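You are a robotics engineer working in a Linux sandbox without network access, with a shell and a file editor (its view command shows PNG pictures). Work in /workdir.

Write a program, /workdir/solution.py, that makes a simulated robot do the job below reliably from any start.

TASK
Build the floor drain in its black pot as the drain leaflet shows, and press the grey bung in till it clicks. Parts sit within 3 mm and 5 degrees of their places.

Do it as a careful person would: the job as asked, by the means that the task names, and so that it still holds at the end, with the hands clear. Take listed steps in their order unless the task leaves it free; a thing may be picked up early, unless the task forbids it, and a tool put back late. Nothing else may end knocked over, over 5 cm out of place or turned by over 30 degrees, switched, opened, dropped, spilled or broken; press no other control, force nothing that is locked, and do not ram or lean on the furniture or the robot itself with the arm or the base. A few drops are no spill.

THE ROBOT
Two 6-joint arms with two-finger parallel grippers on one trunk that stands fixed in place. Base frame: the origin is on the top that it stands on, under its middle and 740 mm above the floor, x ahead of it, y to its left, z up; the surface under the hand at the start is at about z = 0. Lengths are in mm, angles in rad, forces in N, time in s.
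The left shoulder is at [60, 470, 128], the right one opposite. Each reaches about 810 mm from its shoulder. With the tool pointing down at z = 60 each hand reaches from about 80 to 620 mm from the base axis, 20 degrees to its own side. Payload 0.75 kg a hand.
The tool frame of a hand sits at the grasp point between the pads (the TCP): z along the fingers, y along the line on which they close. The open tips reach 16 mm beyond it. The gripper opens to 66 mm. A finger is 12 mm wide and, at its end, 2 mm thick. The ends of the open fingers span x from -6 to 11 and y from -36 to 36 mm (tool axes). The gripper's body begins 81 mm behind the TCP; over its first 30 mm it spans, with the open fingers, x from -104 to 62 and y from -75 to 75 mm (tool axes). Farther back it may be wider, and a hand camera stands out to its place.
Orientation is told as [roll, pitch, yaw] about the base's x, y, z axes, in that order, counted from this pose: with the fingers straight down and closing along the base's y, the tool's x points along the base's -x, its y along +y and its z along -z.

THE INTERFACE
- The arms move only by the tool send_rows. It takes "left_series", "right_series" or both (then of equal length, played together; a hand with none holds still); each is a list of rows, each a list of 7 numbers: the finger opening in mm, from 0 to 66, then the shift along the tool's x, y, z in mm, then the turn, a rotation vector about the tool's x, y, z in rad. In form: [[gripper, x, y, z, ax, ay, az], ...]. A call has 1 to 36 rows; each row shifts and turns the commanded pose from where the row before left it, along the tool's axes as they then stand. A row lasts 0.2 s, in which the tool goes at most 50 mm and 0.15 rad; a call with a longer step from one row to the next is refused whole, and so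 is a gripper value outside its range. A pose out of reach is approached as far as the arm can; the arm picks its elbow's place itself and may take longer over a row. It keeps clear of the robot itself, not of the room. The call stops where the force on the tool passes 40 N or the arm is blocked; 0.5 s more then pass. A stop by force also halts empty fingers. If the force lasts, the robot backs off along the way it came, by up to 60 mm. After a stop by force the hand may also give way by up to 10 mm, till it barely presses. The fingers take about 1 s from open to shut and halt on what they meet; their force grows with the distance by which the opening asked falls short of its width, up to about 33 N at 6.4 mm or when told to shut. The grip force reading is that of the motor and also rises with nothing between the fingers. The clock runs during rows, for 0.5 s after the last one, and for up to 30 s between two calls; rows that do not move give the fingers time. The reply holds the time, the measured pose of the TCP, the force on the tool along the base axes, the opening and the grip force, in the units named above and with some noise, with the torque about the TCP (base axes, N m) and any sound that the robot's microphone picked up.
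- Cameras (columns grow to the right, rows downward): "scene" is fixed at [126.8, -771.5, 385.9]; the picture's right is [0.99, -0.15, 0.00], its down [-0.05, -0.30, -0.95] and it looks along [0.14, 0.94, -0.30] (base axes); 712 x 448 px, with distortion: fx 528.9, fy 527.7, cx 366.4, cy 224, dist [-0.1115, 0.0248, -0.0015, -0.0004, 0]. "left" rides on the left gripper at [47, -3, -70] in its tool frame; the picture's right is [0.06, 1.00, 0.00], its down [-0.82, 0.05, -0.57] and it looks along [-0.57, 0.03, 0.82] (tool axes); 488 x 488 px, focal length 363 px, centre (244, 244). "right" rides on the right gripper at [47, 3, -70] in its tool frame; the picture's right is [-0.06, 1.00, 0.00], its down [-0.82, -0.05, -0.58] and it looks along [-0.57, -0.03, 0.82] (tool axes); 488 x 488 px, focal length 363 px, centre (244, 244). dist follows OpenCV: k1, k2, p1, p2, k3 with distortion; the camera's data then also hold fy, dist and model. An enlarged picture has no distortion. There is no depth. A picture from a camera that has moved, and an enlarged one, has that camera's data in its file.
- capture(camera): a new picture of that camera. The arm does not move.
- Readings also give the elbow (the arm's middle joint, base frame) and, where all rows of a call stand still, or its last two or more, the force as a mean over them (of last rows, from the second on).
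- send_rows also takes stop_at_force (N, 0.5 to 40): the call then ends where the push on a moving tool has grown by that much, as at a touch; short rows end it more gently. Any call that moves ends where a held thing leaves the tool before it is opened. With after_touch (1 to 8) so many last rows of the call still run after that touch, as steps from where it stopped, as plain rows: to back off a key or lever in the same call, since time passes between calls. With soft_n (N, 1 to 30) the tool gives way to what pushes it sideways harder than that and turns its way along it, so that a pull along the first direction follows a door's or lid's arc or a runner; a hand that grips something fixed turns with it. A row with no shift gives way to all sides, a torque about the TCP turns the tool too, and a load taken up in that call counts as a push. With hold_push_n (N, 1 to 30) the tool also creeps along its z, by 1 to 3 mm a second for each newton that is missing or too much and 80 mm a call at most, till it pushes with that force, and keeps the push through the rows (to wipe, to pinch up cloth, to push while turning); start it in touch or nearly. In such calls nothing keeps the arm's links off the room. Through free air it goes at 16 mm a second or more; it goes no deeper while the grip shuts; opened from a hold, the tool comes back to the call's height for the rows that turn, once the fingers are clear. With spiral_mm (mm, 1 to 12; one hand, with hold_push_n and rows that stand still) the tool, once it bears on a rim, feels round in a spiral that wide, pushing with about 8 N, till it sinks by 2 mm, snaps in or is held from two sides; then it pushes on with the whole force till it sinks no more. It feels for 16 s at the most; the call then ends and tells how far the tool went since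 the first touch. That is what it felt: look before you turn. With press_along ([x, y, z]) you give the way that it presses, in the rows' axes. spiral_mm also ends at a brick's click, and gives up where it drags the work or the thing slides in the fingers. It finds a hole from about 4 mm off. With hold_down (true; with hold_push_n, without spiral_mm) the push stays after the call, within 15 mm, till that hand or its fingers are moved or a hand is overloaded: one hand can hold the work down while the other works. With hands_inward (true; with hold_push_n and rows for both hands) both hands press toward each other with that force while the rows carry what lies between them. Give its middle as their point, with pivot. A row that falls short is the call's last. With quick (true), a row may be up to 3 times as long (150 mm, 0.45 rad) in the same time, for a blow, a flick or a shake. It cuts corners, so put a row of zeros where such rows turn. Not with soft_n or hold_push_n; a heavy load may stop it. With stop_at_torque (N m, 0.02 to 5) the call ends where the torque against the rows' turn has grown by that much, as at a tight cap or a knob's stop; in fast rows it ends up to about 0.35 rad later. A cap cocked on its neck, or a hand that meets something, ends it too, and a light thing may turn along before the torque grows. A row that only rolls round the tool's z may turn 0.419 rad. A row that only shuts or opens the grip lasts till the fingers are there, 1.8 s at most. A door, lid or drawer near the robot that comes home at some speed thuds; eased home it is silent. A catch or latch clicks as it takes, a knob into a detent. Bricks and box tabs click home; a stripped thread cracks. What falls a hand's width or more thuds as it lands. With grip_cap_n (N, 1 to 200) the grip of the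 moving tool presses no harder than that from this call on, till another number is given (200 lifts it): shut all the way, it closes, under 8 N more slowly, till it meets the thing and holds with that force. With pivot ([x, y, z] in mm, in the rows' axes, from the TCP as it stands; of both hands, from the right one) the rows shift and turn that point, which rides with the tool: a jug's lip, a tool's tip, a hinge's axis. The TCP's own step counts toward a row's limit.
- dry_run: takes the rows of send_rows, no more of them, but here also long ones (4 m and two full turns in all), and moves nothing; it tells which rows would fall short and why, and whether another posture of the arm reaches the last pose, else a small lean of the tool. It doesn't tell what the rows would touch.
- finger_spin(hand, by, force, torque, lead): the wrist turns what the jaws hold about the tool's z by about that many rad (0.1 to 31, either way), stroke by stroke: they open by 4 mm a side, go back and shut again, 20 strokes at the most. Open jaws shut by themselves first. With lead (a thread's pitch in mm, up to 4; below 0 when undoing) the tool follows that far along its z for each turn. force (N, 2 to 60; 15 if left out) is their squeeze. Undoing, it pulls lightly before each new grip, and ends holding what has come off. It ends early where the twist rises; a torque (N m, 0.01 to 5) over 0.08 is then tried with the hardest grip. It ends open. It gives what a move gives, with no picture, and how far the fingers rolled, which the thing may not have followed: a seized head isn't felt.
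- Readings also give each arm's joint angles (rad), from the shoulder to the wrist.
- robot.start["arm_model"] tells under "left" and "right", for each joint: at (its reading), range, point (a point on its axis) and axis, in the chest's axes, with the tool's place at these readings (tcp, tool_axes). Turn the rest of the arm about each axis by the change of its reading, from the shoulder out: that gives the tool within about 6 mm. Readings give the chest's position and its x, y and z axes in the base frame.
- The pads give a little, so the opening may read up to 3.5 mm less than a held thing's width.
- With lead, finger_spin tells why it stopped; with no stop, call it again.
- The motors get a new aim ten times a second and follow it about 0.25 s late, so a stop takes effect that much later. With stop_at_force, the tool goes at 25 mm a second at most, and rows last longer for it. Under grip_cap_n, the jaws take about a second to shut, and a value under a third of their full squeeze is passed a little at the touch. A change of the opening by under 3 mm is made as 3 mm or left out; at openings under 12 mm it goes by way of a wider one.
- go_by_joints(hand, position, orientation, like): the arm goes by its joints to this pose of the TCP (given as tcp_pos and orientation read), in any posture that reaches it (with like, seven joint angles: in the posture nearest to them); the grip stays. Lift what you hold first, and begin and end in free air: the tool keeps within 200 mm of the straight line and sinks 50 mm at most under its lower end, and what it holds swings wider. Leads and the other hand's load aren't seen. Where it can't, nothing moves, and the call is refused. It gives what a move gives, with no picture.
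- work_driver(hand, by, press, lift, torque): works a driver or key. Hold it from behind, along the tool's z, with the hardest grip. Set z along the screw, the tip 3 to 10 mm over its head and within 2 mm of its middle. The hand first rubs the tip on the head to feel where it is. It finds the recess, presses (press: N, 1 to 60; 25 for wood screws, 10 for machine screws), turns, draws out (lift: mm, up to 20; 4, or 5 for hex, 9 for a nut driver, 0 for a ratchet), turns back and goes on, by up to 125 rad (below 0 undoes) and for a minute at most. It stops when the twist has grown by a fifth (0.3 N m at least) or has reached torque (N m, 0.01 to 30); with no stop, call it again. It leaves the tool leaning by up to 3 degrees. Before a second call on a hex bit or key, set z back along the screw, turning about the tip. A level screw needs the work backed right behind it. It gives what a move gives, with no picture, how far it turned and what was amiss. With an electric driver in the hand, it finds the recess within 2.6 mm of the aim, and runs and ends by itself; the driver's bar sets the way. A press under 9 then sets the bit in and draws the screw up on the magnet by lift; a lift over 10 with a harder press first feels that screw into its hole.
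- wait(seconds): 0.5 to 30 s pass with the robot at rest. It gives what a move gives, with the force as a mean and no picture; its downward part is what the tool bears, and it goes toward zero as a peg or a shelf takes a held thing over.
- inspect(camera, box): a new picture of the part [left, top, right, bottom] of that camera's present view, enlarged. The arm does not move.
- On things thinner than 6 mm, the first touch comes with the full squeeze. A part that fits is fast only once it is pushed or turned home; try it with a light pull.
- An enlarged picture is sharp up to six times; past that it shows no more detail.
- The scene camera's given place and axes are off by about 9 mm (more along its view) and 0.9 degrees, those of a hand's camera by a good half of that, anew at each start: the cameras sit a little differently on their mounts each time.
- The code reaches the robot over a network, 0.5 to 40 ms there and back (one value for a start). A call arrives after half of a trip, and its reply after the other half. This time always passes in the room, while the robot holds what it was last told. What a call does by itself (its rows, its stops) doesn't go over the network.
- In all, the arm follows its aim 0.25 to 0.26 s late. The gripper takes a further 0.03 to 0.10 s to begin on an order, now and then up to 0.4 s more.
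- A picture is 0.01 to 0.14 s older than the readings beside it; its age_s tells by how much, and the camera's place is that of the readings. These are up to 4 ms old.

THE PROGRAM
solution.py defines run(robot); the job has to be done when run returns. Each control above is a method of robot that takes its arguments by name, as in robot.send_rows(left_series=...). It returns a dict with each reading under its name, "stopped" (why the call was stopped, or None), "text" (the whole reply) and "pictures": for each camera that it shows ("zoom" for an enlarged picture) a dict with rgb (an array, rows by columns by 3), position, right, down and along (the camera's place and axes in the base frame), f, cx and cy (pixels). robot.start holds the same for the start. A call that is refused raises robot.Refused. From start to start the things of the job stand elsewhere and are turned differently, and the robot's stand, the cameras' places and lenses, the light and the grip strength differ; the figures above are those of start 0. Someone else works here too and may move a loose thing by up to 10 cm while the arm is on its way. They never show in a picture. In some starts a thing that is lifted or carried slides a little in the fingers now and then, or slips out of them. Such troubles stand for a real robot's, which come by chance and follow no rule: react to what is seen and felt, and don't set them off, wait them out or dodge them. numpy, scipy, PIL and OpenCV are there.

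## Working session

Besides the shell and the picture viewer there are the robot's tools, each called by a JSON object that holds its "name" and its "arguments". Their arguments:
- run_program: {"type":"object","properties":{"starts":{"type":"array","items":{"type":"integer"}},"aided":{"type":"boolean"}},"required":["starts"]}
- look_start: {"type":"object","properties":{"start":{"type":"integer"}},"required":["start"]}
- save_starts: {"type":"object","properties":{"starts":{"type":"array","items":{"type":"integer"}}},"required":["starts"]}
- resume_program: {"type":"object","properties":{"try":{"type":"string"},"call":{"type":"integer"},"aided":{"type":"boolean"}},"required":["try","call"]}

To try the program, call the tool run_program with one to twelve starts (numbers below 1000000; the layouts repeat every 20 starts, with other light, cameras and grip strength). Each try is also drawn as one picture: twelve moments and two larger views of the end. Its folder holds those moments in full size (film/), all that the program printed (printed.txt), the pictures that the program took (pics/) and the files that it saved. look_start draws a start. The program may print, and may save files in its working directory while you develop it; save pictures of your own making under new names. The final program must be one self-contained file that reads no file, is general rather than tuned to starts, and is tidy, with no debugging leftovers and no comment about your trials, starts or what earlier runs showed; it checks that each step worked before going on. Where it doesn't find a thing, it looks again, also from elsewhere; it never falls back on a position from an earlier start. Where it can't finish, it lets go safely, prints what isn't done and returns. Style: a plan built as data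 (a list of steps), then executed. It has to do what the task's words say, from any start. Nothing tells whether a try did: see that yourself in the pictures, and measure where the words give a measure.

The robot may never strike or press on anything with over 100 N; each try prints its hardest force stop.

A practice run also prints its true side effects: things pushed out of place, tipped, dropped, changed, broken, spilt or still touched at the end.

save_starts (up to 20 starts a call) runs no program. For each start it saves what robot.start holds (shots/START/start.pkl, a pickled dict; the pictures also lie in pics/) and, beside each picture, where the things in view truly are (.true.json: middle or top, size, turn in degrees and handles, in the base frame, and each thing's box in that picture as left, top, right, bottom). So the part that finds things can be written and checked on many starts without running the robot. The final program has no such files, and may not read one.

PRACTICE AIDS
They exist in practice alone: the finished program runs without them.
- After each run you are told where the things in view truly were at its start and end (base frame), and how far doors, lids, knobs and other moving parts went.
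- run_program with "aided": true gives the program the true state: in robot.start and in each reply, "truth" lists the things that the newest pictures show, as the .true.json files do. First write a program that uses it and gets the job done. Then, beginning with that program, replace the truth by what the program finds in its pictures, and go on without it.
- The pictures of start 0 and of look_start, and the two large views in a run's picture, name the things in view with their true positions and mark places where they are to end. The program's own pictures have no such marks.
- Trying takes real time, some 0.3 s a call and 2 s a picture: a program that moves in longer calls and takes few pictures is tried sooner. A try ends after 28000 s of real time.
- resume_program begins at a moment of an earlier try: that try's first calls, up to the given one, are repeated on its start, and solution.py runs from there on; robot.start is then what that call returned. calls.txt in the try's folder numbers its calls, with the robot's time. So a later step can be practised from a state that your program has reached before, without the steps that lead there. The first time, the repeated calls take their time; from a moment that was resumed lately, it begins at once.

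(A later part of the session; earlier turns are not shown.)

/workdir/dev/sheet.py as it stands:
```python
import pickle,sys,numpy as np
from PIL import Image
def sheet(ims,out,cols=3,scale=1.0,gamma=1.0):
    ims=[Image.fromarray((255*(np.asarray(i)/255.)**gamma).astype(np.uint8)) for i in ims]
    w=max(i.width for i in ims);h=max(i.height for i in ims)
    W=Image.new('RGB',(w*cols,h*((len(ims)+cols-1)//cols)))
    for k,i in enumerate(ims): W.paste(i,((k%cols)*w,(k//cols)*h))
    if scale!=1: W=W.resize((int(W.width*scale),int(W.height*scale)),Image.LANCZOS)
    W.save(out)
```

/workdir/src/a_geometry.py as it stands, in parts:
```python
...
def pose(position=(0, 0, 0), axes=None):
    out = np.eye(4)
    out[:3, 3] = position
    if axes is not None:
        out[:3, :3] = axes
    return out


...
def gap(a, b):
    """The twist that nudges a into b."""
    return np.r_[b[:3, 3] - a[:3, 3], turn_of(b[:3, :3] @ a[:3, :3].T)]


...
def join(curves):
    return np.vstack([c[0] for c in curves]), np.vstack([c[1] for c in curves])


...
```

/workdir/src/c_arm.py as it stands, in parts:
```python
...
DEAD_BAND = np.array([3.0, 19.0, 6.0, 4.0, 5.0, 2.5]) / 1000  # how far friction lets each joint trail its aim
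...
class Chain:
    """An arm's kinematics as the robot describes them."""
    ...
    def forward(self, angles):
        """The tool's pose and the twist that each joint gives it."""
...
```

```bash
cd /workdir && cat dev/t_move.py; cat dev/base.py; cat dev/cal2.py; cat dev/fing.py
```

```text
import pickle
class A0:
    def __init__(s,robot,h):
        s.robot=robot;s.h=h;s.last=robot.start
        s.ch=Chain(robot.start['arm_model'][h],pose(robot.start['chest position'],np.array(robot.start['chest axes']).T))
        s.q=s.ch.zero;s.sync();s.aim=s.q.copy();s.bias=np.zeros(6);s.g=66.
    def read(s): return pose(s.last[s.h+'_tcp_pos'],Rotation.from_euler('xyz',s.last[s.h+'_orientation']).as_matrix()@DOWN)
    def sync(s): s.q=s.ch.solve(s.read(),np.array(s.last[s.h+'_joint angles'])[list(JOINTS)])
    def play(s,aims,rest=0,**k):
        rows=[];a=s.ch.forward(s.aim)[0]
        for q in aims:
            b=s.ch.forward(q)[0];d=inverse(a)@b;rows.append([s.g,*map(float,d[:3,3]),*map(float,turn_of(d))]);a=b
        s.last=s.robot.send_rows(**{s.h+'_series':rows+[[s.g,0,0,0,0,0,0]]*rest},**k);s.aim=aims[-1];s.sync()
    def to(s,goal,n=1,rest=0,**k):
        qg=s.ch.solve(goal,s.q);s.play([s.aim+(qg-s.aim)*(i+1)/n for i in range(n)],rest,**k)
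def run(robot):
    rng=np.random.default_rng(1);D=[]
    L=A0(robot,'left');L.to(pose([250,330,260],DOWN),15)
    a=A0(robot,'right');a.to(pose([310,0,140],DOWN),15)
    def rec(tag,q0,aim0): D.append((tag,q0,aim0,a.q.copy(),a.aim.copy(),a.last['right_wrist_force'],a.last['right_torque']))
    for i in range(6):
        q0,a0=a.q.copy(),a.aim.copy();a.play([a.aim],2);rec('still',q0,a0)
    for i in range(4):
        q0,a0=a.q.copy(),a.aim.copy();a.last=robot.wait(seconds=2);a.sync();rec('wait',q0,a0)
    home=a.aim.copy()
    for mode,n,rest in(('1',1,0),('4',4,0),('1r',1,4)):
        for i in range(50):
            q0,a0=a.q.copy(),a.aim.copy()
            goal=home+rng.normal(0,1,6)*np.array([6,8,8,8,8,8])/1000
            d=goal-a.q;aim=goal+np.sign(d)*DEAD_BAND
            a.play([a.aim+(aim-a.aim)*(j+1)/n for j in range(n)],rest);rec(mode,q0,a0)
    for i in range(30):
        q0,a0=a.q.copy(),a.aim.copy()
        goal=home+rng.normal(0,1,6)*np.array([6,8,8,8,8,8])/1000
        a.play([goal+DEAD_BAND*k for k in(2,2,-1.6,-1.6,1.2,1.2,-.9,-.9,.6,.6,-.3,0)],0);rec('dither',q0,a0)
    pickle.dump(D,open('mv.pkl','wb'))
    # force stop on the pot's rim, then a sideways push to see whether the pot is fixed
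    a.g=0.;a.to(pose([310,-44,120],DOWN),6,3)
    for thr in(4,8):
        a.to(pose([310,-44,60],DOWN),12,stop_at_force=thr);print(a.last['text'].split('left_tcp')[0],a.last['stopped'],a.read()[:3,3],a.last['right_wrist_force'],[k for k in a.last if 'left' not in k and 'right' not in k])
        a.aim=a.q.copy();a.play([a.aim],3);print(a.read()[:3,3],a.last['right_wrist_force'])
        a.to(shifted(a.read(),[0,0,40]),4,2);print(a.read()[:3,3],(a.aim-a.q)*1000)
    a.to(pose([310,-80,120],DOWN),4);a.to(pose([310,-80,60],DOWN),6);print(a.read()[:3,3])
    a.to(pose([310,-40,60],DOWN),10,stop_at_force=10);print(a.last['stopped'],a.read()[:3,3],a.last['right_wrist_force']);a.aim=a.q.copy()
    a.to(shifted(a.read(),[0,-15,0]),2);a.to(shifted(a.read(),[0,0,120]),5)
    try:
        a.last=robot.send_rows(right_series=[[0,-45,0,0,0,0,0]]*8);print(a.last['stopped'],[k for k in a.last if 'left_' not in k and 'right_' not in k],a.last['text'][:200],a.last['text'][-500:])
    except robot.Refused as e: print(e)
import numpy as np, pickle, cv2
from scipy.spatial.transform import Rotation as Rot
R0=np.diag([-1.,1.,-1.])
def rpyR(o): return Rot.from_euler('xyz',o).as_matrix()@R0
def Rrpy(R): return Rot.from_matrix(R@R0).as_euler('xyz')
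class X:
    def __init__(s,robot):
        s.r=robot; s.last=robot.start; s.log=[]; s.g={h:robot.start[h+'_gripper_width'] for h in('left','right')}
        s.g={h:min(66,max(0,v)) for h,v in s.g.items()}
        s.cmd={h:s.pose(h) for h in('left','right')}
    def pose(s,h): return np.array(s.last[h+'_tcp_pos']),rpyR(s.last[h+'_orientation'])
    def rows(s,p0,R0_,p1,R1,g,step=25,rot=0.1):
        rv=Rot.from_matrix(R0_.T@R1).as_rotvec()
        n=int(max(1,np.ceil(np.linalg.norm(p1-p0)/step),np.ceil(np.linalg.norm(rv)/rot)))
        out=[];R=R0_
        for i in range(n):
            out.append([float(g),*map(float,R.T@(p1-p0)/n),*map(float,rv/n)]); R=R@Rot.from_rotvec(rv/n).as_matrix()
        return out
    def send(s,h,rows,**k):
        for i in range(0,len(rows),36):
            s.last=s.r.send_rows(**{h+'_series':rows[i:i+36]},**k)
            if s.last['stopped']: print('STOP',s.last['stopped']); break
        return s.last
    def go(s,h,p,o,g=None,frm='cmd',step=25,v=True,**k):
        if g is not None: s.g[h]=g
        p=np.array(p,float); R=rpyR(o) if np.ndim(o)==1 else o
        p0,Ra=s.cmd[h] if frm=='cmd' else s.pose(h)
        s.send(h,s.rows(p0,Ra,p,R,s.g[h],step),**k); s.cmd[h]=(p,R)
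        pm,Rm=s.pose(h)
        if v: print(h,'go',p,'err',np.round(pm-p,1),np.round(np.degrees(Rot.from_matrix(Rm@R.T).as_rotvec()),2),'F',s.last[h+'_wrist_force'],'t',s.last['clock'])
        return s.last
    def snap(s,cam,tag='',box=None):
        r=s.r.capture(camera=cam) if box is None else s.r.inspect(camera=cam,box=[int(b) for b in box])
        pic=r['pictures'][cam if box is None else 'zoom']
        s.log.append(dict(tag=tag,cam=cam,pic=pic,read={k:v for k,v in s.last.items() if k not in('pictures','text')},truth=r.get('truth'),box=box))
        return pic,r
    def save(s): pickle.dump(s.log,open('log.pkl','wb'))
def fk(model,q):
    R=np.eye(3);t=np.zeros(3);ax=[];pt=[]
    for i in (0,1,3,4,5,6):
        a=np.array(model['axis'][i]);a=a/np.linalg.norm(a);p=np.array(model['point'][i])
        ax.append(R@a);pt.append(R@p+t)
        Q=Rot.from_rotvec(a*(q[i]-model['at'][i])).as_matrix()
        t=t+R@(p-Q@p);R=R@Q
    tcp=R@np.array(model['tcp'])+t
    J=np.array([np.r_[np.cross(a,tcp-p),a] for a,p in zip(ax,pt)]).T
    return tcp+[0,0,128],R@np.array(model['tool_axes']).T,J
from util import *
from base import fk
out,M=pickle.load(open('cal1.pkl','rb'))
for h in('left','right'):
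    D=[o for o in out if o[0]==h and o[2]>.6]
    X=[inverse(toolpose(o[5],h))@o[3] for o in D]
    print('mount spread',np.std([gap(X[0],x) for x in X],0)*[1,1,1,1e3,1e3,1e3],X[0][:3,3])
    print('fk vs read',np.std([fk(M[h],o[5][h+'_joint angles'])[0]-o[5][h+'_tcp_pos'] for o in D],0),np.mean([fk(M[h],o[5][h+'_joint angles'])[0]-o[5][h+'_tcp_pos'] for o in D],0))
    Js=[fk(M[h],o[5][h+'_joint angles'])[2] for o in D]
    def pred(x,o,J):
        T=toolpose(o[5],h);d=J@x[:6];Tt=nudged(T,d)
        C=Tt@inverse(T)@o[3]
        return C@nudged(np.eye(4),x[6:12])
    def res(x):
        r=[gap(pred(x,o,J),o[4])*[1,1,1,300,300,300] for o,J in zip(D,Js)]
        return np.r_[np.concatenate(r),x[:6]/.05*.5,x[6:9]/4*.5,x[9:12]/.008*.5]
    x=least_squares(res,np.zeros(12),loss='soft_l1').x
    print(h,'joint off deg',np.degrees(x[:6]),'mount',x[6:9],np.degrees(x[9:]))
    R=np.array([gap(pred(x,o,J),o[4]) for o,J in zip(D,Js)]);print(' rms',R[:,:3].std(0),np.degrees(R[:,3:].std(0)))
    for o,J,r in list(zip(D,Js,R))[-14:]:
        r2=np.r_[r[:3]+np.cross(r[3:],np.array(o[5][h+'_tcp_pos'])-o[3][:3,3]),r[3:]]
        print('   ',o[1],r2[:3],np.linalg.solve(J,r2)*1000,(np.array(o[5][h+'_joint angles'])[[0,1,3,4,5,6]]*1000).astype(int))
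from util import *
L=pickle.load(open('runs/006_start0/log.pkl','rb'))
def nominal(h):
    s=1 if h=='left' else -1
    along=unit(np.array([-.5745,.0345*s,.818]));right=np.array([.0602*s,1,0]);right=unit(right-along*(along@right))
    return pose([47.15,-2.7*s,-70.1],np.array([right,np.cross(along,right),along]).T)
S=[]  # (mount index, hand, opening, view)
for l in L:
    if l['tag'].startswith('fingers') and l['read'][l['cam']+'_gripper_width']>5: S.append((0 if l['cam']=='left' else 1,l['cam'],l['read'][l['cam']+'_gripper_width'],View(l['pic'])))
k=2
for s in range(1,20):
    st=pickle.load(open(f'shots/{s}/start.pkl','rb'))
    for h in('left','right'): S.append((k,h,66.,View(st['pictures'][h])));k+=1
g=np.array([8,-.3,18, -2,-.3,18, -16,1.5,-20, 8,1.,18, 15,25,-20.])
def model(g,w):
    A,B,B2,A1,A2=g.reshape(5,3);cs=[]
    for s in(-1,1):
        f=lambda p:(p[0],s*(p[1]+w/2),p[2])
        for a,b,n,t0,t1 in((A,B,8,.1,.9),(B,B2,20,.03,1),(A1,A2,16,.03,.75)):
            a=np.array(f(a));b=np.array(f(b));t=np.linspace(t0,t1,n)[:,None];cs.append((a+t*(b-a),np.tile(unit(b-a),(n,1))))
    return join(cs)
# first guess from picked pixels (left hand, openings 66 and 28)
def tri(p66,p28):
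    v=S[0][3];N=nominal('left');r1=N[:3,:3]@v.rays(p66)[0];r2=N[:3,:3]@v.rays(p28)[0]
    t=np.linalg.lstsq(np.c_[r1,-r2],np.array([0,-19.,0]),rcond=None)[0];P=N[:3,3]+t[0]*r1;return P[0],-P[1]-33,P[2]
print(tri((117,155),(192,158)),tri((122,188),(193,192)))
def onplane(px,ax,val):
    v=S[0][3];N=nominal('left');r=N[:3,:3]@v.rays(px)[0];P=N[:3,3]+r*(val-N[ax,3])/r[ax];return P[0],-P[1]-33,P[2]
g=np.r_[tri((117,155),(192,158)),tri((122,188),(193,192)),onplane((0,450),1,-35.5),tri((112,154),(187,157)),onplane((0,188),2,0)];print(g)
X=np.zeros((k,6));FREE=np.array([0,1,0, 1,1,0, 1,1,0, 0,1,0, 1,1,0.]);g=np.array([8.2,-.1,16, -.9,-.1,16, -19,5.2,-40, 8.4,1.1,16, 15.2,16,-15]);X[0]=[-.26,2.9,-.1,0,0,0];X[1]=[-3.6,-.7,-5.3,0,0,0]
def place(x,h): return inverse(nominal(h)@nudged(np.eye(4),x))
def sh(g,w): return Shape([model(g,w)],[Solid(0,.1,500,501)])
def solve(idx,g,X,w,geo):
    Mt=[]
    for i in idx:
        m,h,op,v=S[i];P,T=model(g,op);pl=place(X[m],h);here=apply(pl,P);px=v.project(here);n=v.normals(here,T@pl[:3,:3].T)
        d,wt=v.nearest_edges(px,n,w);Mt.append((px+d[:,None]*n,n,wt*v.shows(px)))
    ms=sorted({S[i][0] for i in idx})
    def res(y):
        gg=g+y[:15]*geo*FREE;o=[y[:15]*.1]
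        XX=X.copy();XX[ms]=y[15:].reshape(-1,6)*[1,1,1,.01,.01,.01]
        for i,(q,n,wt) in zip(idx,Mt):
            m,h,op,v=S[i];o.append(((v.project(apply(place(XX[m],h),model(gg,op)[0]))-q)*n).sum(1)*wt)
        o.append((XX[ms]/[3,3,3,.005,.005,.005]).ravel()*.5);return np.concatenate(o)
    r=least_squares(res,np.r_[np.zeros(15),(X[ms]/[1,1,1,.01,.01,.01]).ravel()],loss='soft_l1',f_scale=.6,max_nfev=8)
    X=X.copy();X[ms]=r.x[15:].reshape(-1,6)*[1,1,1,.01,.01,.01];return g+r.x[:15]*geo*FREE,X,np.median(abs(r.fun))
for w in(6,4,3,2): g,X,e=solve(range(4),g,X,w,1)
print(g.reshape(5,3),e)
sc=[]
for i,(m,h,op,v) in enumerate(S):
    if m==0 or (m==1 and op<60): continue
    f=v.track(sh(g,op),inverse(nominal(h)),13,(6,.006));X[m]=gap(np.eye(4),inverse(nominal(h))@inverse(f.place));sc.append(f.score)
print(np.round(sc,2));print(X.mean(0),X.std(0))
# move the gauge to the mean mount
d=np.mean([nominal(h)[:3,:3]@X[m,:3] for m,h,op,v in S[7:]],0);print('mean shift',d)
d*=0
for m,h in {(s[0],s[1]) for s in S}: X[m,:3]-=nominal(h)[:3,:3].T@[d[0],0,d[2]]
for w in(3,2): g,X,e=solve([i for i in range(len(S)) if i<8 or sc[i-7]>.75],g,X,w,1)
print(g.reshape(5,3),e);print(X[:2]*[1,1,1,57,57,57],X[[m for m in range(2,40) if sc[m-1]>.75]].mean(0)*[1,1,1,57,57,57],X[[m for m in range(2,40) if sc[m-1]>.75]].std(0)*[1,1,1,57,57,57])
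sheet([overlay(S[i][3],[(sh(g,S[i][2]),place(X[S[i][0]],S[i][1]))],scale=1) for i in(0,2,3,4,9,12)],'v/a.png',cols=3)
```

```bash
cd /workdir && cat > dev/mv1.py <<'E'
from util import *
D=pickle.load(open('runs/007_start0/mv.pkl','rb'))
st=pickle.load(open('shots/0/start.pkl','rb'))
ch=Chain(st['arm_model']['right'],pose(st['chest position'],np.array(st['chest axes']).T))
for d in D[:10]: print(d[0],(d[3]-d[1])*1e3,(d[4]-d[3])*1e3)
for mode in('1','4','1r'):
    E=[]
    for tag,q0,a0,q,aim,f,t in D:
        if tag!=mode: continue
        s=np.sign(aim-q0)
        goal=aim-s*DEAD_BAND
        E.append(np.r_[(aim-q)*1e3,(goal-q0)*1e3])
    E=np.array(E)
    print(mode)
    for j in range(6):
        o=np.argsort(E[:,6+j])
        print(j,' '.join('%d:%.1f'%(a,b) for a,b in zip(E[o,6+j],E[o,j]))[:700])
E=np.array([(d[4]-d[3])*1e3 for d in D if d[0]=='dither']);print('dither',E.mean(0),E.std(0))
E=np.array([gap(ch.forward(d[3])[0],ch.forward(d[4])[0]) for d in D if d[0]=='dither']);print('dither',E.mean(0),E.std(0)*[1,1,1,57,57,57])
E
python dev/mv1.py; cat runs/007_start0/printed.txt
```

```text
still [ 1.02  0.87 -1.54 -1.76 -0.27  0.94] [ 4.15  2.41  0.71  3.31 -9.29  2.31]
still [-0.1  -1.58  1.79  0.94 -1.98 -0.05] [ 4.25  3.99 -1.09  2.36 -7.31  2.36]
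still [ 0.27  1.4  -2.49  0.    1.09  0.26] [ 3.98  2.59  1.4   2.36 -8.4   2.1 ]
still [ 0.18  0.97 -2.05  0.    1.08  0.18] [ 3.81  1.62  3.45  2.36 -9.48  1.92]
still [-0.33  0.48 -0.52  0.47 -0.84 -0.31] [ 4.14  1.14  3.97  1.89 -8.64  2.23]
still [ 0.84 -0.06  0.11 -1.76 -0.99  0.76] [ 3.3   1.21  3.86  3.65 -7.65  1.47]
wait [ 0.27  1.39 -2.13  0.    0.74  0.26] [ 3.03 -0.18  5.99  3.65 -8.39  1.21]
wait [ 0.42 -0.03  0.06 -0.   -0.02  0.42] [ 2.61 -0.15  5.93  3.65 -8.37  0.79]
wait [-0.18 -0.99  2.43  0.94 -3.21 -0.13] [ 2.79  0.85  3.5   2.71 -5.17  0.91]
wait [ 0.09  0.42 -0.08  0.   -0.34  0.09] [ 2.7   0.43  3.58  2.71 -4.83  0.82]
1
0 -19:-1.4 -16:-6.0 -11:-3.9 -11:-6.5 -10:-5.4 -9:-4.7 -9:-4.7 -9:-5.2 -9:-3.5 -7:-6.4 -7:-3.3 -7:-3.9 -6:0.2 -6:-4.2 -5:-3.1 -5:-3.5 -4:-3.0 -4:-1.9 -3:-5.6 -3:-2.3 -2:-3.3 -1:-4.5 -1:-1.3 -1:-4.3 0:-3.3 0:-2.8 0:-2.1 0:-2.9 0:0.1 0:2.7 1:3.4 1:3.1 1:1.2 2:4.3 2:2.5 3:3.0 4:1.4 4:0.5 4:2.8 5:1.4 5:-0.1 6:1.5 6:3.1 8:2.2 10:5.4 10:1.8 11:1.9 11:3.8 13:2.3 27:1.9
1 -33:-41.4 -32:-40.8 -27:-33.8 -26:-39.6 -23:-39.8 -22:-39.0 -21:-37.0 -21:-38.9 -20:-37.8 -19:-39.7 -19:-39.2 -18:-36.6 -18:-30.1 -17:-34.3 -17:-36.8 -15:-36.6 -15:-33.4 -14:-32.6 -14:-30.6 -13:-32.1 -12:-28.6 -12:-29.9 -12:-30.8 -11:-30.6 -11:-31.3 -10:-32.3 -9:-26.9 -9:-30.6 -9:-24.8 -8:-27.1 -8:-30.0 -7:-25.1 -7:-27.2 -7:-27.3 -6:-23.0 -6:-23.7 -6:-26.5 -4:-22.7 -4:-22.9 -4:-20.5 -3:-21.0 -3:-17.0 -2:-21.5 -1:-20.5 0:-20.0 2:10.9 2:4.6 3:6.3 5:7.0 7:1.5
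2 -18:-5.2 -14:3.5 -13:3.8 -13:-4.4 -12:-11.9 -10:-3.2 -10:-2.6 -8:-1.7 -7:3.8 -6:-2.7 -5:11.5 -3:-9.0 -2:-7.5 -2:1.3 -2:-2.5 0:3.1 0:11.7 0:6.2 2:8.0 2:7.4 3:7.8 3:9.2 4:4.1 4:7.2 4:3.9 4:11.4 5:8.1 5:12.6 5:17.7 6:16.1 6:15.4 7:4.4 9:12.3 9:12.4 10:12.5 10:7.7 10:15.4 10:6.9 11:9.8 12:12.6 13:9.1 14:10.2 15:3.1 16:14.7 17:16.1 19:10.6 22:23.8 22:20.1 32:16.1 40:16.5
3 -17:-1.5 -16:-3.4 -14:-0.9 -14:1.3 -12:2.4 -11:1.5 -10:4.7 -7:2.0 -6:0.2 -6:-0.0 -4:-2.0 -4:3.8 -4:0.1 -4:-4.0 -2:-0.6 -1:-3.5 -1:0.5 -1:1.3 0:1.3 0:3.6 0:-3.0 0:4.4 1:5.1 1:4.2 2:6.9 3:3.5 3:8.3 4:8.4 4:6.5 5:4.9 5:4.1 6:4.5 7:9.1 7:11.3 8:8.8 8:9.7 9:5.2 9:8.3 9:4.4 10:5.7 10:8.6 11:8.5 15:10.0 18:10.2 18:7.9 18:9.1 27:7.1 30:9.2 34:9.9 41:8.6
4 -34:-11.4 -28:-11.5 -20:-0.2 -19:-4.3 -18:-5.9 -18:-3.7 -17:-6.7 -15:-7.9 -14:-7.3 -14:-10.9 -12:-9.3 -11:-10.2 -10:-4.1 -9:-4.7 -9:-7.9 -7:-2.2 -6:-4.3 -5:-10.1 -5:-6.3 -5:-5.5 -5:-5.3 -4:-7.0 -4:-6.3 -2:-6.7 -2:-6.7 -1:-9.1 -1:3.2 -1:-0.3 0:-1.8 0:-0.5 0:-2.6 0:-3.0 0:5.0 2:-2.1 2:-4.8 3:7.9 6:2.3 6:1.6 7:-5.7 8:-8.3 8:2.1 9:-2.4 10:-2.7 11:4.9 12:2.1 13:1.5 14:-0.3 16:2.5 18:-0.7 29:-5.9
5 -26:-8.1 -22:1.5 -22:-1.7 -18:-1.8 -16:-5.7 -12:0.1 -10:-4.8 -10:-1.0 -10:-6.9 -9:-5.6 -6:-1.1 -6:-8.7 -5:-2.3 -5:0.6 -5:-3.1 -4:-6.6 -4:-2.6 -4:-1.5 -2:-6.8 -2:-3.8 -2:-5.7 -1:-3.9 -1:-3.2 -1:-4.3 0:-1.6 0:1.3 0:-1.1 0:-0.5 1:3.5 2:1.0 2:3.1 2:6.3 3:7.9 4:6.2 4:5.5 4:4.5 5:0.9 6:-0.1 6:7.1 6:6.4 7:-0.3 9:4.3 9:-2.5 11:0.6 12:-0.4 15:3.2 19:2.9 19:1.9 21:4.5 22:6.3
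4
0 -19:-6.4 -18:-0.9 -15:-2.6 -15:-2.1 -13:-3.5 -13:-3.7 -12:-4.5 -10:-1.5 -10:-3.9 -10:-4.4 -7:-1.7 -7:-6.8 -6:-2.6 -5:-3.3 -5:-2.6 -5:-4.1 -4:-4.3 -3:-5.0 -3:-2.5 -3:-4.8 -3:-4.5 -2:-4.3 -2:-3.2 -2:-1.8 -2:-1.7 -2:-4.3 -1:-3.0 0:-2.7 0:1.3 0:-0.4 1:2.3 1:0.2 3:3.6 3:0.2 4:2.7 4:1.8 5:0.5 7:-1.0 7:3.3 7:3.7 8:1.1 8:0.7 8:-1.4 8:3.2 9:2.3 9:1.5 9:0.6 10:1.8 13:1.8 15:-0.4
1 -39:-46.9 -38:-38.4 -30:-39.4 -30:-34.2 -28:-43.3 -28:-41.0 -27:-36.5 -25:-41.0 -24:-36.0 -23:-40.3 -22:-36.5 -21:-38.4 -21:-34.6 -20:-40.6 -18:-37.9 -18:-35.9 -17:-38.6 -17:-33.9 -17:-34.9 -16:-34.9 -16:-32.5 -14:-30.8 -14:-36.0 -13:-30.3 -12:-29.9 -11:-30.2 -11:-27.6 -11:-25.3 -11:-30.3 -10:-25.3 -10:-27.0 -9:-27.4 -8:-28.5 -8:-26.0 -7:-28.1 -7:-25.8 -7:-26.5 -6:-21.1 -6:-25.1 -5:-25.2 -4:-22.7 -3:-22.5 -1:-18.9 2:3.7 3:8.6 4:7.4 5:4.9 6:8.2 10:5.0 10:5.3
2 -22:4.1 -16:7.3 -13:2.5 -10:-5.8 -7:8.7 -4:14.4 -3:4.5 -2:0.1 -1:9.8 -1:-2.5 -1:6.2 0:11.7 0:-3.9 0:6.7 0:5.9 2:10.9 3:16.2 4:11.2 4:0.8 5:8.2 6:14.7 7:13.1 8:8.6 8:8.9 9:10.3 9:15.2 9:13.0 10:11.9 10:7.8 11:16.5 11:13.5 12:24.7 12:17.7 13:5.8 13:19.3 13:17.2 13:11.2 14:17.9 14:18.6 14:20.3 18:5.4 19:17.9 21:14.0 24:18.0 25:14.7 28:17.0 28:24.0 28:14.5 30:17.6 35:12.5
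3 -13:-1.7 -11:2.6 -10:-2.0 -9:5.7 -9:2.2 -9:0.0 -7:-1.1 -7:-0.2 -6:0.9 -6:-1.7 -5:2.0 -4:4.4 -4:2.4 -4:2.4 -4:-0.2 -3:0.8 -1:6.2 -1:5.5 -1:-0.3 0:1.6 1:4.3 1:3.7 2:5.5 2:3.6 3:3.4 3:5.5 5:9.2 5:8.2 5:7.7 6:9.2 6:10.8 6:6.2 7:5.5 9:3.7 9:6.5 11:8.6 11:4.4 12:7.0 12:6.0 12:10.3 13:7.2 13:8.8 14:4.9 14:6.1 16:6.0 18:6.3 19:7.6 21:8.0 23:11.3 23:5.2
4 -31:-13.7 -27:-9.7 -25:-16.8 -24:-16.0 -21:-10.0 -20:-5.1 -17:-8.6 -17:-6.4 -17:-6.2 -15:-10.4 -15:-10.7 -14:-15.7 -13:2.3 -13:-14.4 -13:-7.6 -12:-3.3 -10:-6.6 -10:-4.9 -10:-11.7 -10:-5.4 -9:-12.3 -8:-10.1 -8:-12.9 -7:-12.7 -6:0.8 -5:-5.0 -5:-9.6 -1:-3.2 0:-13.1 0:-8.5 0:-1.1 1:1.8 2:-3.1 2:-0.5 3:-5.9 4:1.4 4:-3.6 4:-2.5 5:-4.5 5:2.5 6:-2.0 8:2.2 9:0.9 9:3.8 11:-3.0 11:-10.0 11:-2.0 11:0.6 15:0.8 20:-2.3
5 -26:-5.8 -26:-7.1 -23:-7.7 -20:-6.6 -16:-7.6 -16:-8.5 -14:-2.2 -13:-5.5 -13:-3.2 -12:-4.0 -7:-5.7 -7:0.9 -6:-7.3 -6:2.4 -5:-7.1 -5:-1.8 -4:-5.7 -2:0.1 -2:-2.4 -1:0.4 -1:-2.2 -1:-1.9 0:-1.7 0:0.3 0:4.0 1:2.5 1:2.9 2:-2.7 3:2.2 3:3.1 3:2.9 4:5.4 4:0.3 5:4.1 5:3.9 5:4.0 5:0.3 6:3.2 6:-1.4 8:7.0 9:-0.3 9:6.9 10:-1.2 10:-1.6 11:0.3 12:1.4 13:3.9 13:5.1 14:-0.1 18:8.6
1r
0 -16:-1.1 -16:-4.4 -14:-3.6 -13:-3.0 -12:-4.7 -11:-5.7 -10:-4.3 -8:-3.4 -8:-1.5 -8:-4.6 -8:-7.8 -8:-5.7 -8:-3.1 -7:-4.3 -5:-4.2 -5:-6.3 -4:-5.7 -4:-3.9 -2:-5.3 -2:-5.3 -1:-1.4 -1:-1.5 0:-1.7 0:-3.3 0:-2.8 0:1.1 0:0.4 0:-1.9 1:0.1 1:-0.4 1:3.6 2:3.9 2:-1.3 2:-1.0 2:1.5 3:-2.6 3:3.9 4:1.3 4:1.4 5:3.7 5:3.4 6:0.2 6:-2.5 6:3.0 7:-1.3 8:2.8 8:-0.9 9:0.1 14:3.5 16:1.5
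1 -33:-32.2 -32:-32.4 -32:-37.6 -31:-43.1 -29:-37.7 -29:-40.1 -28:-30.1 -28:-45.5 -27:-40.1 -24:-33.2 -24:-36.8 -23:-38.3 -22:-30.3 -20:-33.6 -20:-39.8 -20:-30.7 -20:-39.0 -19:-34.4 -17:-36.6 -17:-31.4 -15:-35.1 -15:-32.2 -14:-33.6 -14:-32.6 -13:-30.5 -13:-30.8 -13:-29.9 -12:-31.0 -12:-30.0 -11:-28.7 -10:-29.5 -10:-28.6 -9:-27.0 -8:-27.1 -8:-26.5 -7:-28.1 -5:-24.2 -3:-21.2 -3:-22.2 -1:-22.2 0:9.9 0:14.2 1:6.7 1:2.9 3:-0.2 3:2.5 10:2.5 11:5.7 11:6.3 11:11.9
2 -30:-11.5 -30:-1.2 -23:-1.8 -14:2.9 -13:1.5 -13:-4.4 -11:15.8 -8:7.4 -8:3.0 -7:-8.7 -6:2.3 -5:8.4 -2:2.1 -1:-3.3 0:5.6 0:6.9 0:0.1 2:6.1 2:5.1 3:10.3 3:7.1 3:9.2 4:11.2 4:12.2 5:20.4 6:15.6 6:8.3 7:15.1 7:13.9 8:1.7 11:13.9 13:12.0 14:9.1 14:22.5 14:-0.9 15:21.2 15:19.4 16:16.3 21:19.8 21:13.2 22:19.1 23:19.3 24:12.3 24:9.5 24:0.4 26:5.8 28:2.0 29:3.1 31:25.8 44:11.2
3 -21:3.6 -21:5.0 -20:-0.6 -19:-1.2 -17:1.0 -14:3.5 -10:3.9 -7:-0.3 -7:3.1 -6:5.2 -6:-0.0 -5:6.8 -5:0.5 -4:2.5 -1:4.2 0:1.7 0:-1.3 0:2.1 0:6.0 0:3.9 1:7.0 1:7.8 2:5.1 2:6.3 3:7.9 4:7.0 5:9.1 5:7.8 6:10.2 7:4.2 7:4.7 8:5.6 9:11.2 9:8.5 10:9.9 11:4.9 13:6.2 14:3.5 14:5.7 15:4.1 16:6.6 17:8.6 17:10.3 18:10.0 19:8.2 19:8.0 20:6.9 22:5.8 22:10.9 31:8.6
4 -33:-10.9 -24:-10.0 -22:-23.1 -19:-7.6 -18:-6.8 -17:-11.9 -16:-18.0 -16:1.2 -15:-5.2 -14:-9.7 -13:-8.9 -12:1.9 -12:-11.8 -11:-3.6 -11:-4.5 -10:-10.8 -10:-14.5 -10:-10.9 -8:-5.4 -8:-8.6 -8:-14.1 -8:-11.4 -8:4.1 -7:-5.6 -7:-0.2 -6:-14.8 -6:-13.4 -6:-5.2 -5:-2.9 -5:-9.4 -3:-2.5 -3:0.8 -2:-7.4 -1:-0.1 0:-5.1 4:-3.0 4:1.5 7:-5.4 8:3.9 10:-5.6 11:2.5 12:-11.6 12:-8.7 13:2.2 13:-0.6 16:-3.3 17:5.1 20:2.2 22:-1.6 24:-0.9
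5 -34:-3.7 -27:-0.8 -26:-6.3 -21:-7.7 -19:-2.0 -15:-3.4 -14:-9.9 -13:-4.6 -13:-8.5 -13:-8.9 -12:-8.3 -12:-4.3 -11:-6.3 -10:-5.5 -10:0.1 -10:-4.8 -9:-8.2 -7:-7.6 -6:-2.0 -4:-4.6 -4:-3.3 -3:-3.7 -3:-5.2 -2:-5.7 -1:-4.0 -1:-2.2 -1:-3.0 0:-3.5 0:-2.1 0:-1.3 1:-0.7 1:-2.0 1:1.6 2:3.8 2:-2.6 2:1.0 3:-0.3 3:0.3 4:-4.6 5:1.8 5:-3.5 6:0.8 6:-3.5 12:-1.1 15:1.4 17:-0.5 18:1.4 23:0.8 24:-1.5 25:1.3
dither [ -1.4  -13.84   6.46   4.66  -3.78  -2.97] [1.51 4.48 6.95 1.2  5.18 1.99]
dither [-0.43 -0.42  5.44  0.01 -0.    0.  ] [0.74 0.78 2.43 0.2  0.13 0.1 ]
clock: 301.0
 stopped in row 10 (right hand): the force on the tool changed by as much as was asked; the commanded pose now lies on the row's line, as far along as the tool got [310.8 -42.2  84.8] [-3.4, -3.7, -1.9] ['stopped', 'text', 'clock', 'chest position', 'chest axes', 'truth', 'pictures']
[309.8 -43.2  85.2] [-3.1, -4.3, -0.8]
[309.6 -44.5 114.2] [  1.25209328 -29.16668729  11.38290616  -0.69121349 -18.56322452
   1.55495649]
clock: 307.1
 stopped in row 11 (right hand): the force on the tool changed by as much as was asked; the commanded pose now lies on the row's line, as far along as the tool got [310.8 -43.   86.5] [-3.6, -6.6, -0.8] ['stopped', 'text', 'clock', 'chest position', 'chest axes', 'truth', 'pictures']
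[309.5 -42.9  87.2] [-3.9, -6.2, -1.9]
[309.4 -43.5 116.4] [  0.38885821 -24.80673256   4.88033938   0.12853226  -7.85846256
   0.63863472]
[310.6 -78.5  68.5]
stopped in row 8 (right hand): the force on the tool changed by as much as was asked; the commanded pose now lies on the row's line, as far along as the tool got [311.4 -56.7  62.6] [1.9, 3.4, 7.1]
Traceback (most recent call last):
  File "solution.py", line 466, in run
    a.to(shifted(a.read(),[0,-15,0]),2);a.to(shifted(a.read(),[0,0,300]),12)
                                        ~~~~^^^^^^^^^^^^^^^^^^^^^^^^^^^^^^^^
  File "solution.py", line 436, in to
    qg=s.ch.solve(goal,s.q);s.play([s.aim+(qg-s.aim)*(i+1)/n for i in range(n)],rest,**k)
                                           ~~^~~~~~
TypeError: unsupported operand type(s) for -: 'NoneType' and 'float'
```

```bash
cd /workdir && cat dev/sheet.py; cat tab.py; python tab.py | head -150; python - <<'E'
import pickle
for f in ['runs/004_start0/log.pkl','runs/005_start12/log.pkl','runs/006_start0/log.pkl']:
    L=pickle.load(open(f,'rb'));print(f,[(i,l['tag'],l['cam']) for i,l in enumerate(L)])
E
```

```text
import pickle,sys,numpy as np
from PIL import Image
def sheet(ims,out,cols=3,scale=1.0,gamma=1.0):
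    ims=[Image.fromarray((255*(np.asarray(i)/255.)**gamma).astype(np.uint8)) for i in ims]
    w=max(i.width for i in ims);h=max(i.height for i in ims)
    W=Image.new('RGB',(w*cols,h*((len(ims)+cols-1)//cols)))
    for k,i in enumerate(ims): W.paste(i,((k%cols)*w,(k//cols)*h))
    if scale!=1: W=W.resize((int(W.width*scale),int(W.height*scale)),Image.LANCZOS)
    W.save(out)
import json,pickle,numpy as np
from collections import defaultdict
T=defaultdict(dict)
for s in range(20):
    for c in ['scene','left','right']:
        d=json.load(open(f'shots/{s}/pics/000_{c}.true.json'))
        for t in d['things']:
            T[t['name']][s]=t
for n,v in T.items():
    print(n)
    for s,t in sorted(v.items()):
        print('  ',s,t.get('centre'),t.get('size'),t.get('yaw'),t.get('tilt'),t.get('foot_top_z'), {k:v for k,v in t.items() if k not in('name','centre','size','yaw','tilt','foot_top_z','box','corners','own_corners')})
for s in range(20):
    st=pickle.load(open(f'shots/{s}/start.pkl','rb'))
    p=st['pictures']['scene']
    print(s,p['position'],p['along'],p['f'],p['rgb'].shape,st['left_tcp_pos'],st['right_tcp_pos'],st['chest position'],st['pictures']['left']['f'],st['pictures']['left']['rgb'].shape)
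trap cup
   0 [303.0, 187.0, 33.0] [48.0, 48.0, 45.0] -16.0 0 [10.0, 55.0] {}
   1 [203.0, 155.0, 33.0] [48.0, 48.0, 45.0] 146.0 0 [10.0, 55.0] {}
   2 [203.0, 30.0, 33.0] [48.0, 48.0, 45.0] 120.0 0 [10.0, 55.0] {}
   3 [99.0, 118.0, 33.0] [48.0, 48.0, 45.0] 16.0 0 [10.0, 55.0] {}
   4 [193.0, 151.0, 33.0] [48.0, 48.0, 45.0] 26.0 0 [10.0, 55.0] {}
   5 [137.0, 118.0, 33.0] [48.0, 48.0, 45.0] -177.0 0 [10.0, 55.0] {}
   6 [223.0, 229.0, 33.0] [48.0, 48.0, 45.0] -124.0 0 [10.0, 55.0] {}
   7 [155.0, 116.0, 33.0] [48.0, 48.0, 45.0] -46.0 0 [10.0, 55.0] {}
   8 [84.0, 138.0, 33.0] [48.0, 48.0, 45.0] 13.0 0 [10.0, 55.0] {}
   9 [201.0, 207.0, 33.0] [48.0, 48.0, 45.0] -64.0 0 [10.0, 55.0] {}
   10 [118.0, 78.0, 29.0] [48.0, 48.0, 45.0] -32.0 23 [-4.0, 63.0] {}
   11 [164.0, -36.0, 28.0] [48.0, 48.0, 45.0] -171.0 18 [-2.0, 58.0] {}
   12 [156.0, 114.0, 33.0] [48.0, 48.0, 45.0] 85.0 0 [10.0, 55.0] {}
   13 [124.0, 171.0, 33.0] [48.0, 48.0, 45.0] 109.0 0 [10.0, 55.0] {}
   14 [205.0, -44.0, 33.0] [48.0, 48.0, 45.0] 100.0 0 [10.0, 55.0] {}
   15 [198.0, 82.0, 33.0] [48.0, 48.0, 45.0] 95.0 0 [10.0, 55.0] {}
   16 [201.0, -22.0, 33.0] [48.0, 48.0, 45.0] 19.0 0 [10.0, 55.0] {}
   17 [160.0, 106.0, 33.0] [48.0, 48.0, 45.0] 62.0 0 [10.0, 55.0] {}
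   18 [117.0, 193.0, 29.0] [48.0, 48.0, 45.0] 97.0 22 [-2.0, 60.0] {}
   19 [209.0, 17.0, 33.0] [48.0, 48.0, 45.0] -151.0 0 [10.0, 55.0] {}
rubber collar
   0 [194.0, 256.0, 18.0] [107.0, 107.0, 16.0] 12.0 0 [10.0, 26.0] {}
   1 [212.0, 272.0, 18.0] [107.0, 107.0, 16.0] -100.0 0 [10.0, 26.0] {}
   2 [198.0, 167.0, 18.0] [107.0, 107.0, 16.0] -34.0 0 [10.0, 26.0] {}
   3 [90.0, 258.0, 18.0] [107.0, 107.0, 16.0] -70.0 0 [10.0, 26.0] {}
   4 [222.0, 314.0, 18.0] [107.0, 107.0, 16.0] -95.0 0 [10.0, 26.0] {}
   5 [159.0, 257.0, 18.0] [107.0, 107.0, 16.0] -158.0 0 [10.0, 26.0] {}
   6 [232.0, 355.0, 18.0] [107.0, 107.0, 16.0] 9.0 0 [10.0, 26.0] {}
   7 [108.0, 286.0, 15.0] [107.0, 107.0, 16.0] -95.0 8 [-1.0, 30.0] {}
   8 [78.0, 266.0, 17.0] [107.0, 107.0, 16.0] -17.0 11 [-2.0, 37.0] {}
   9 [169.0, 321.0, 18.0] [107.0, 107.0, 16.0] 73.0 0 [10.0, 26.0] {}
   10 [227.0, 394.0, 16.0] [107.0, 107.0, 16.0] -78.0 9 [-1.0, 33.0] {}
   11 [209.0, 192.0, 18.0] [107.0, 107.0, 16.0] 160.0 0 [10.0, 26.0] {}
   12 [164.0, 250.0, 18.0] [107.0, 107.0, 16.0] 66.0 0 [10.0, 26.0] {}
   13 [166.0, 315.0, 18.0] [107.0, 107.0, 16.0] 115.0 0 [10.0, 26.0] {}
   14 [265.0, 306.0, 18.0] [107.0, 107.0, 16.0] 159.0 0 [10.0, 26.0] {}
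   15 [167.0, 260.0, 16.0] [107.0, 107.0, 16.0] -115.0 9 [-3.0, 35.0] {}
   16 [269.0, 309.0, 18.0] [107.0, 107.0, 16.0] 126.0 0 [10.0, 26.0] {}
   17 [150.0, 288.0, 18.0] [107.0, 107.0, 16.0] -79.0 0 [10.0, 26.0] {}
   18 [210.0, 295.0, 18.0] [107.0, 107.0, 16.0] -90.0 0 [10.0, 26.0] {}
square frame
   0 [420.0, 200.0, 28.0] [124.0, 124.0, 36.0] -90.0 0 [10.0, 46.0] {}
   1 [420.0, 200.0, 28.0] [124.0, 124.0, 36.0] -90.0 0 [10.0, 46.0] {}
   2 [384.0, 140.0, 28.0] [124.0, 124.0, 36.0] -61.0 0 [10.0, 46.0] {}
   3 [320.0, 200.0, 28.0] [124.0, 124.0, 36.0] -90.0 0 [10.0, 46.0] {}
   4 [420.0, 250.0, 28.0] [124.0, 124.0, 36.0] -90.0 0 [10.0, 46.0] {}
   5 [370.0, 250.0, 28.0] [124.0, 124.0, 36.0] -90.0 0 [10.0, 46.0] {}
   6 [370.0, 250.0, 28.0] [124.0, 124.0, 36.0] -90.0 0 [10.0, 46.0] {}
   7 [321.0, 212.0, 28.0] [124.0, 124.0, 36.0] 88.0 0 [10.0, 46.0] {}
   8 [258.0, 143.0, 28.0] [124.0, 124.0, 36.0] -6.0 0 [10.0, 46.0] {}
   9 [320.0, 200.0, 28.0] [124.0, 124.0, 36.0] -90.0 0 [10.0, 46.0] {}
   10 [288.0, 215.0, 28.0] [124.0, 124.0, 36.0] 116.0 0 [10.0, 46.0] {}
   11 [420.0, 200.0, 28.0] [124.0, 124.0, 36.0] -90.0 0 [10.0, 46.0] {}
   12 [358.0, 209.0, 28.0] [124.0, 124.0, 36.0] -85.0 0 [10.0, 46.0] {}
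   13 [320.0, 200.0, 28.0] [124.0, 124.0, 36.0] -90.0 0 [10.0, 46.0] {}
   14 [420.0, 200.0, 28.0] [124.0, 124.0, 36.0] -90.0 0 [10.0, 46.0] {}
   15 [420.0, 200.0, 28.0] [124.0, 124.0, 36.0] -90.0 0 [10.0, 46.0] {}
   16 [420.0, 200.0, 28.0] [124.0, 124.0, 36.0] -90.0 0 [10.0, 46.0] {}
   17 [330.0, 230.0, 28.0] [124.0, 124.0, 36.0] -71.0 0 [10.0, 46.0] {}
   18 [370.0, 250.0, 28.0] [124.0, 124.0, 36.0] -90.0 0 [10.0, 46.0] {}
   19 [420.0, 200.0, 28.0] [124.0, 124.0, 36.0] -90.0 0 [10.0, 46.0] {}
dip tube
   0 [255.0, -135.0, 40.0] [84.0, 84.0, 59.0] -90.0 0 [10.0, 69.0] {}
   1 [255.0, -135.0, 40.0] [84.0, 84.0, 59.0] -90.0 0 [10.0, 69.0] {}
   2 [255.0, -185.0, 40.0] [84.0, 84.0, 59.0] -90.0 0 [10.0, 69.0] {}
   3 [155.0, -135.0, 40.0] [84.0, 84.0, 59.0] -90.0 0 [10.0, 69.0] {}
   4 [255.0, -85.0, 40.0] [84.0, 84.0, 59.0] -90.0 0 [10.0, 69.0] {}
   5 [205.0, -85.0, 40.0] [84.0, 84.0, 59.0] -90.0 0 [10.0, 69.0] {}
   6 [205.0, -85.0, 40.0] [84.0, 84.0, 59.0] -90.0 0 [10.0, 69.0] {}
   7 [205.0, -85.0, 40.0] [84.0, 84.0, 59.0] -90.0 0 [10.0, 69.0] {}
   8 [155.0, -135.0, 40.0] [84.0, 84.0, 59.0] -90.0 0 [10.0, 69.0] {}
   9 [155.0, -135.0, 40.0] [84.0, 84.0, 59.0] -90.0 0 [10.0, 69.0] {}
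   10 [205.0, -85.0, 40.0] [84.0, 84.0, 59.0] -90.0 0 [10.0, 69.0] {}
   11 [255.0, -135.0, 40.0] [84.0, 84.0, 59.0] -90.0 0 [10.0, 69.0] {}
   12 [205.0, -85.0, 40.0] [84.0, 84.0, 59.0] -90.0 0 [10.0, 69.0] {}
   13 [155.0, -135.0, 40.0] [84.0, 84.0, 59.0] -90.0 0 [10.0, 69.0] {}
   14 [255.0, -135.0, 40.0] [84.0, 84.0, 59.0] -90.0 0 [10.0, 69.0] {}
   15 [255.0, -135.0, 40.0] [84.0, 84.0, 59.0] -90.0 0 [10.0, 69.0] {}
   16 [255.0, -135.0, 40.0] [84.0, 84.0, 59.0] -90.0 0 [10.0, 69.0] {}
   17 [205.0, -85.0, 40.0] [84.0, 84.0, 59.0] -90.0 0 [10.0, 69.0] {}
   18 [205.0, -85.0, 40.0] [84.0, 84.0, 59.0] -90.0 0 [10.0, 69.0] {}
   19 [255.0, -135.0, 40.0] [84.0, 84.0, 59.0] -90.0 0 [10.0, 69.0] {}
hair basket
   0 [245.0, -260.0, 19.0] [47.0, 47.0, 18.0] -90.0 0 [10.0, 28.0] {}
   1 [245.0, -260.0, 19.0] [47.0, 47.0, 18.0] -90.0 0 [10.0, 28.0] {}
   2 [245.0, -310.0, 19.0] [47.0, 47.0, 18.0] -90.0 0 [10.0, 28.0] {}
   3 [145.0, -260.0, 19.0] [47.0, 47.0, 18.0] -90.0 0 [10.0, 28.0] {}
   4 [245.0, -210.0, 19.0] [47.0, 47.0, 18.0] -90.0 0 [10.0, 28.0] {}
   5 [195.0, -210.0, 19.0] [47.0, 47.0, 18.0] -90.0 0 [10.0, 28.0] {}
   6 [195.0, -210.0, 19.0] [47.0, 47.0, 18.0] -90.0 0 [10.0, 28.0] {}
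   7 [195.0, -210.0, 19.0] [47.0, 47.0, 18.0] -90.0 0 [10.0, 28.0] {}
   8 [145.0, -260.0, 19.0] [47.0, 47.0, 18.0] -90.0 0 [10.0, 28.0] {}
   9 [145.0, -260.0, 19.0] [47.0, 47.0, 18.0] -90.0 0 [10.0, 28.0] {}
   10 [195.0, -210.0, 19.0] [47.0, 47.0, 18.0] -90.0 0 [10.0, 28.0] {}
   11 [245.0, -260.0, 19.0] [47.0, 47.0, 18.0] -90.0 0 [10.0, 28.0] {}
   12 [195.0, -210.0, 19.0] [47.0, 47.0, 18.0] -90.0 0 [10.0, 28.0] {}
   13 [145.0, -260.0, 19.0] [47.0, 47.0, 18.0] -90.0 0 [10.0, 28.0] {}
   14 [245.0, -260.0, 19.0] [47.0, 47.0, 18.0] -90.0 0 [10.0, 28.0] {}
   15 [245.0, -260.0, 19.0] [47.0, 47.0, 18.0] -90.0 0 [10.0, 28.0] {}
   16 [245.0, -260.0, 19.0] [47.0, 47.0, 18.0] -90.0 0 [10.0, 28.0] {}
   17 [195.0, -210.0, 19.0] [47.0, 47.0, 18.0] -90.0 0 [10.0, 28.0] {}
   18 [195.0, -210.0, 19.0] [47.0, 47.0, 18.0] -90.0 0 [10.0, 28.0] {}
   19 [245.0, -260.0, 19.0] [47.0, 47.0, 18.0] -90.0 0 [10.0, 28.0] {}
steel grate
   0 [415.0, -145.0, 26.0] [117.0, 117.0, 16.0] -90.0 0 [18.0, 34.0] {}
   1 [388.0, -159.0, 26.0] [117.0, 117.0, 16.0] -99.0 0 [18.0, 34.0] {}
   2 [415.0, -195.0, 26.0] [117.0, 117.0, 16.0] -90.0 0 [18.0, 34.0] {}
   3 [280.0, -161.0, 26.0] [117.0, 117.0, 16.0] -3.0 0 [18.0, 34.0] {}
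   4 [415.0, -95.0, 26.0] [117.0, 117.0, 16.0] -90.0 0 [18.0, 34.0] {}
   5 [365.0, -95.0, 26.0] [117.0, 117.0, 16.0] -90.0 0 [18.0, 34.0] {}
   6 [365.0, -95.0, 26.0] [117.0, 117.0, 16.0] -90.0 0 [18.0, 34.0] {}
   7 [365.0, -95.0, 26.0] [117.0, 117.0, 16.0] -90.0 0 [18.0, 34.0] {}
   8 [315.0, -145.0, 26.0] [117.0, 117.0, 16.0] -90.0 0 [18.0, 34.0] {}
   9 [315.0, -145.0, 26.0] [117.0, 117.0, 16.0] -90.0 0 [18.0, 34.0] {}
   10 [365.0, -95.0, 26.0] [117.0, 117.0, 16.0] -90.0 0 [18.0, 34.0] {}
   11 [415.0, -145.0, 26.0] [117.0, 117.0, 16.0] -90.0 0 [18.0, 34.0] {}
   12 [356.0, -133.0, 26.0] [117.0, 117.0, 16.0] -23.0 0 [18.0, 34.0] {}
   13 [315.0, -145.0, 26.0] [117.0, 117.0, 16.0] -90.0 0 [18.0, 34.0] {}
   14 [415.0, -145.0, 26.0] [117.0, 117.0, 16.0] -90.0 0 [18.0, 34.0] {}
   15 [415.0, -145.0, 26.0] [117.0, 117.0, 16.0] -90.0 0 [18.0, 34.0] {}
   16 [415.0, -145.0, 26.0] [117.0, 117.0, 16.0] -90.0 0 [18.0, 34.0] {}
   17 [365.0, -95.0, 26.0] [117.0, 117.0, 16.0] -90.0 0 [18.0, 34.0] {}
   18 [365.0, -95.0, 26.0] [117.0, 117.0, 16.0] -90.0 0 [18.0, 34.0] {}
   19 [369.0, -189.0, 24.0] [117.0, 117.0, 16.0] 91.0 6 [10.0, 39.0] {}
hose bung
   0 [317.0, -263.0, 25.0] [48.0, 48.0, 30.0] 27.0 0 [10.0, 40.0] {}
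   1 [197.0, 11.0, 25.0] [48.0, 48.0, 30.0] -61.0 0 [10.0, 40.0] {}
   2 [483.0, -327.0, 25.0] [48.0, 48.0, 30.0] -145.0 0 [10.0, 40.0] {}
   3 [304.0, -280.0, 25.0] [48.0, 48.0, 30.0] 104.0 0 [10.0, 40.0] {}
   4 [334.0, -235.0, 25.0] [48.0, 48.0, 30.0] 87.0 0 [10.0, 40.0] {}
   5 [368.0, -227.0, 25.0] [48.0, 48.0, 30.0] 46.0 0 [10.0, 40.0] {}
   6 [309.0, -238.0, 25.0] [48.0, 48.0, 30.0] 175.0 0 [10.0, 40.0] {}
   7 [367.0, -231.0, 25.0] [48.0, 48.0, 30.0] 77.0 0 [10.0, 40.0] {}
   8 [288.0, -254.0, 25.0] [48.0, 48.0, 30.0] -84.0 0 [10.0, 40.0] {}
   9 [364.0, -289.0, 25.0] [48.0, 48.0, 30.0] 40.0 0 [10.0, 40.0] {}
   10 [411.0, -224.0, 25.0] [48.0, 48.0, 30.0] 25.0 0 [10.0, 40.0] {}
   11 [439.0, -271.0, 25.0] [48.0, 48.0, 30.0] 121.0 0 [10.0, 40.0] {}
   12 [235.0, -300.0, 15.0] [48.0, 48.0, 30.0] -16.0 0 [0.0, 30.0] {}
   13 [232.0, -277.0, 25.0] [48.0, 48.0, 30.0] -132.0 0 [10.0, 40.0] {}
   14 [393.0, -299.0, 25.0] [48.0, 48.0, 30.0] -147.0 0 [10.0, 40.0] {}
   15 [425.0, -262.0, 25.0] [48.0, 48.0, 30.0] -136.0 0 [10.0, 40.0] {}
   16 [424.0, -267.0, 25.0] [48.0, 48.0, 30.0] 38.0 0 [10.0, 40.0] {}
   17 [271.0, -198.0, 25.0] [48.0, 48.0, 30.0] 82.0 0 [10.0, 40.0] {}
   18 [312.0, -248.0, 25.0] [48.0, 48.0, 30.0] 43.0 0 [10.0, 40.0] {}
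   19 [230.0, -327.0, 25.0] [48.0, 48.0, 30.0] -66.0 0 [10.0, 40.0] {}
drain pot
   0 [329.0, 0.0, 40.0] [108.0, 146.0, 60.0] -90.0 0 [10.0, 70.0] {}
   1 [329.0, 0.0, 40.0] [108.0, 146.0, 60.0] -90.0 0 [10.0, 70.0] {}
   2 [329.0, -50.0, 40.0] [108.0, 146.0, 60.0] -90.0 0 [10.0, 70.0] {}
runs/004_start0/log.pkl [(0, 'trap cup', 'scene'), (1, 'rubber collar', 'scene'), (2, 'square frame', 'scene'), (3, 'dip tube', 'scene'), (4, 'hair basket', 'scene'), (5, 'steel grate', 'scene'), (6, 'hose bung', 'scene'), (7, 'drain pot', 'scene'), (8, 'trap cup', 'left'), (9, 'rubber collar', 'left'), (10, 'square frame', 'left'), (11, 'drain pot', 'left'), (12, 'dip tube', 'right'), (13, 'hair basket', 'right'), (14, 'steel grate', 'right'), (15, 'hose bung', 'right'), (16, 'drain pot', 'right')]
runs/005_start12/log.pkl [(0, 'rubber collar', 'scene'), (1, 'square frame', 'scene'), (2, 'dip tube', 'scene'), (3, 'steel grate', 'scene'), (4, 'hose bung', 'scene'), (5, 'drain pot', 'scene'), (6, 'rubber collar', 'left'), (7, 'rubber collar zoom', 'left'), (8, 'rubber collar', 'left'), (9, 'rubber collar zoom', 'left'), (10, 'square frame', 'left'), (11, 'square frame zoom', 'left'), (12, 'square frame', 'left'), (13, 'square frame zoom', 'left'), (14, 'steel grate', 'right'), (15, 'steel grate zoom', 'right'), (16, 'steel grate', 'right'), (17, 'steel grate zoom', 'right'), (18, 'hose bung', 'right'), (19, 'hose bung zoom', 'right'), (20, 'hose bung', 'right'), (21, 'hose bung zoom', 'right'), (22, 'dip tube', 'right'), (23, 'dip tube zoom', 'right'), (24, 'dip tube', 'right'), (25, 'dip tube zoom', 'right')]Exception ignored on flushing sys.stdout:
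BrokenPipeError: [Errno 32] Broken pipe
Traceback (most recent call last):
  File "<stdin>", line 3, in <module>
KeyError: 'cam'
```

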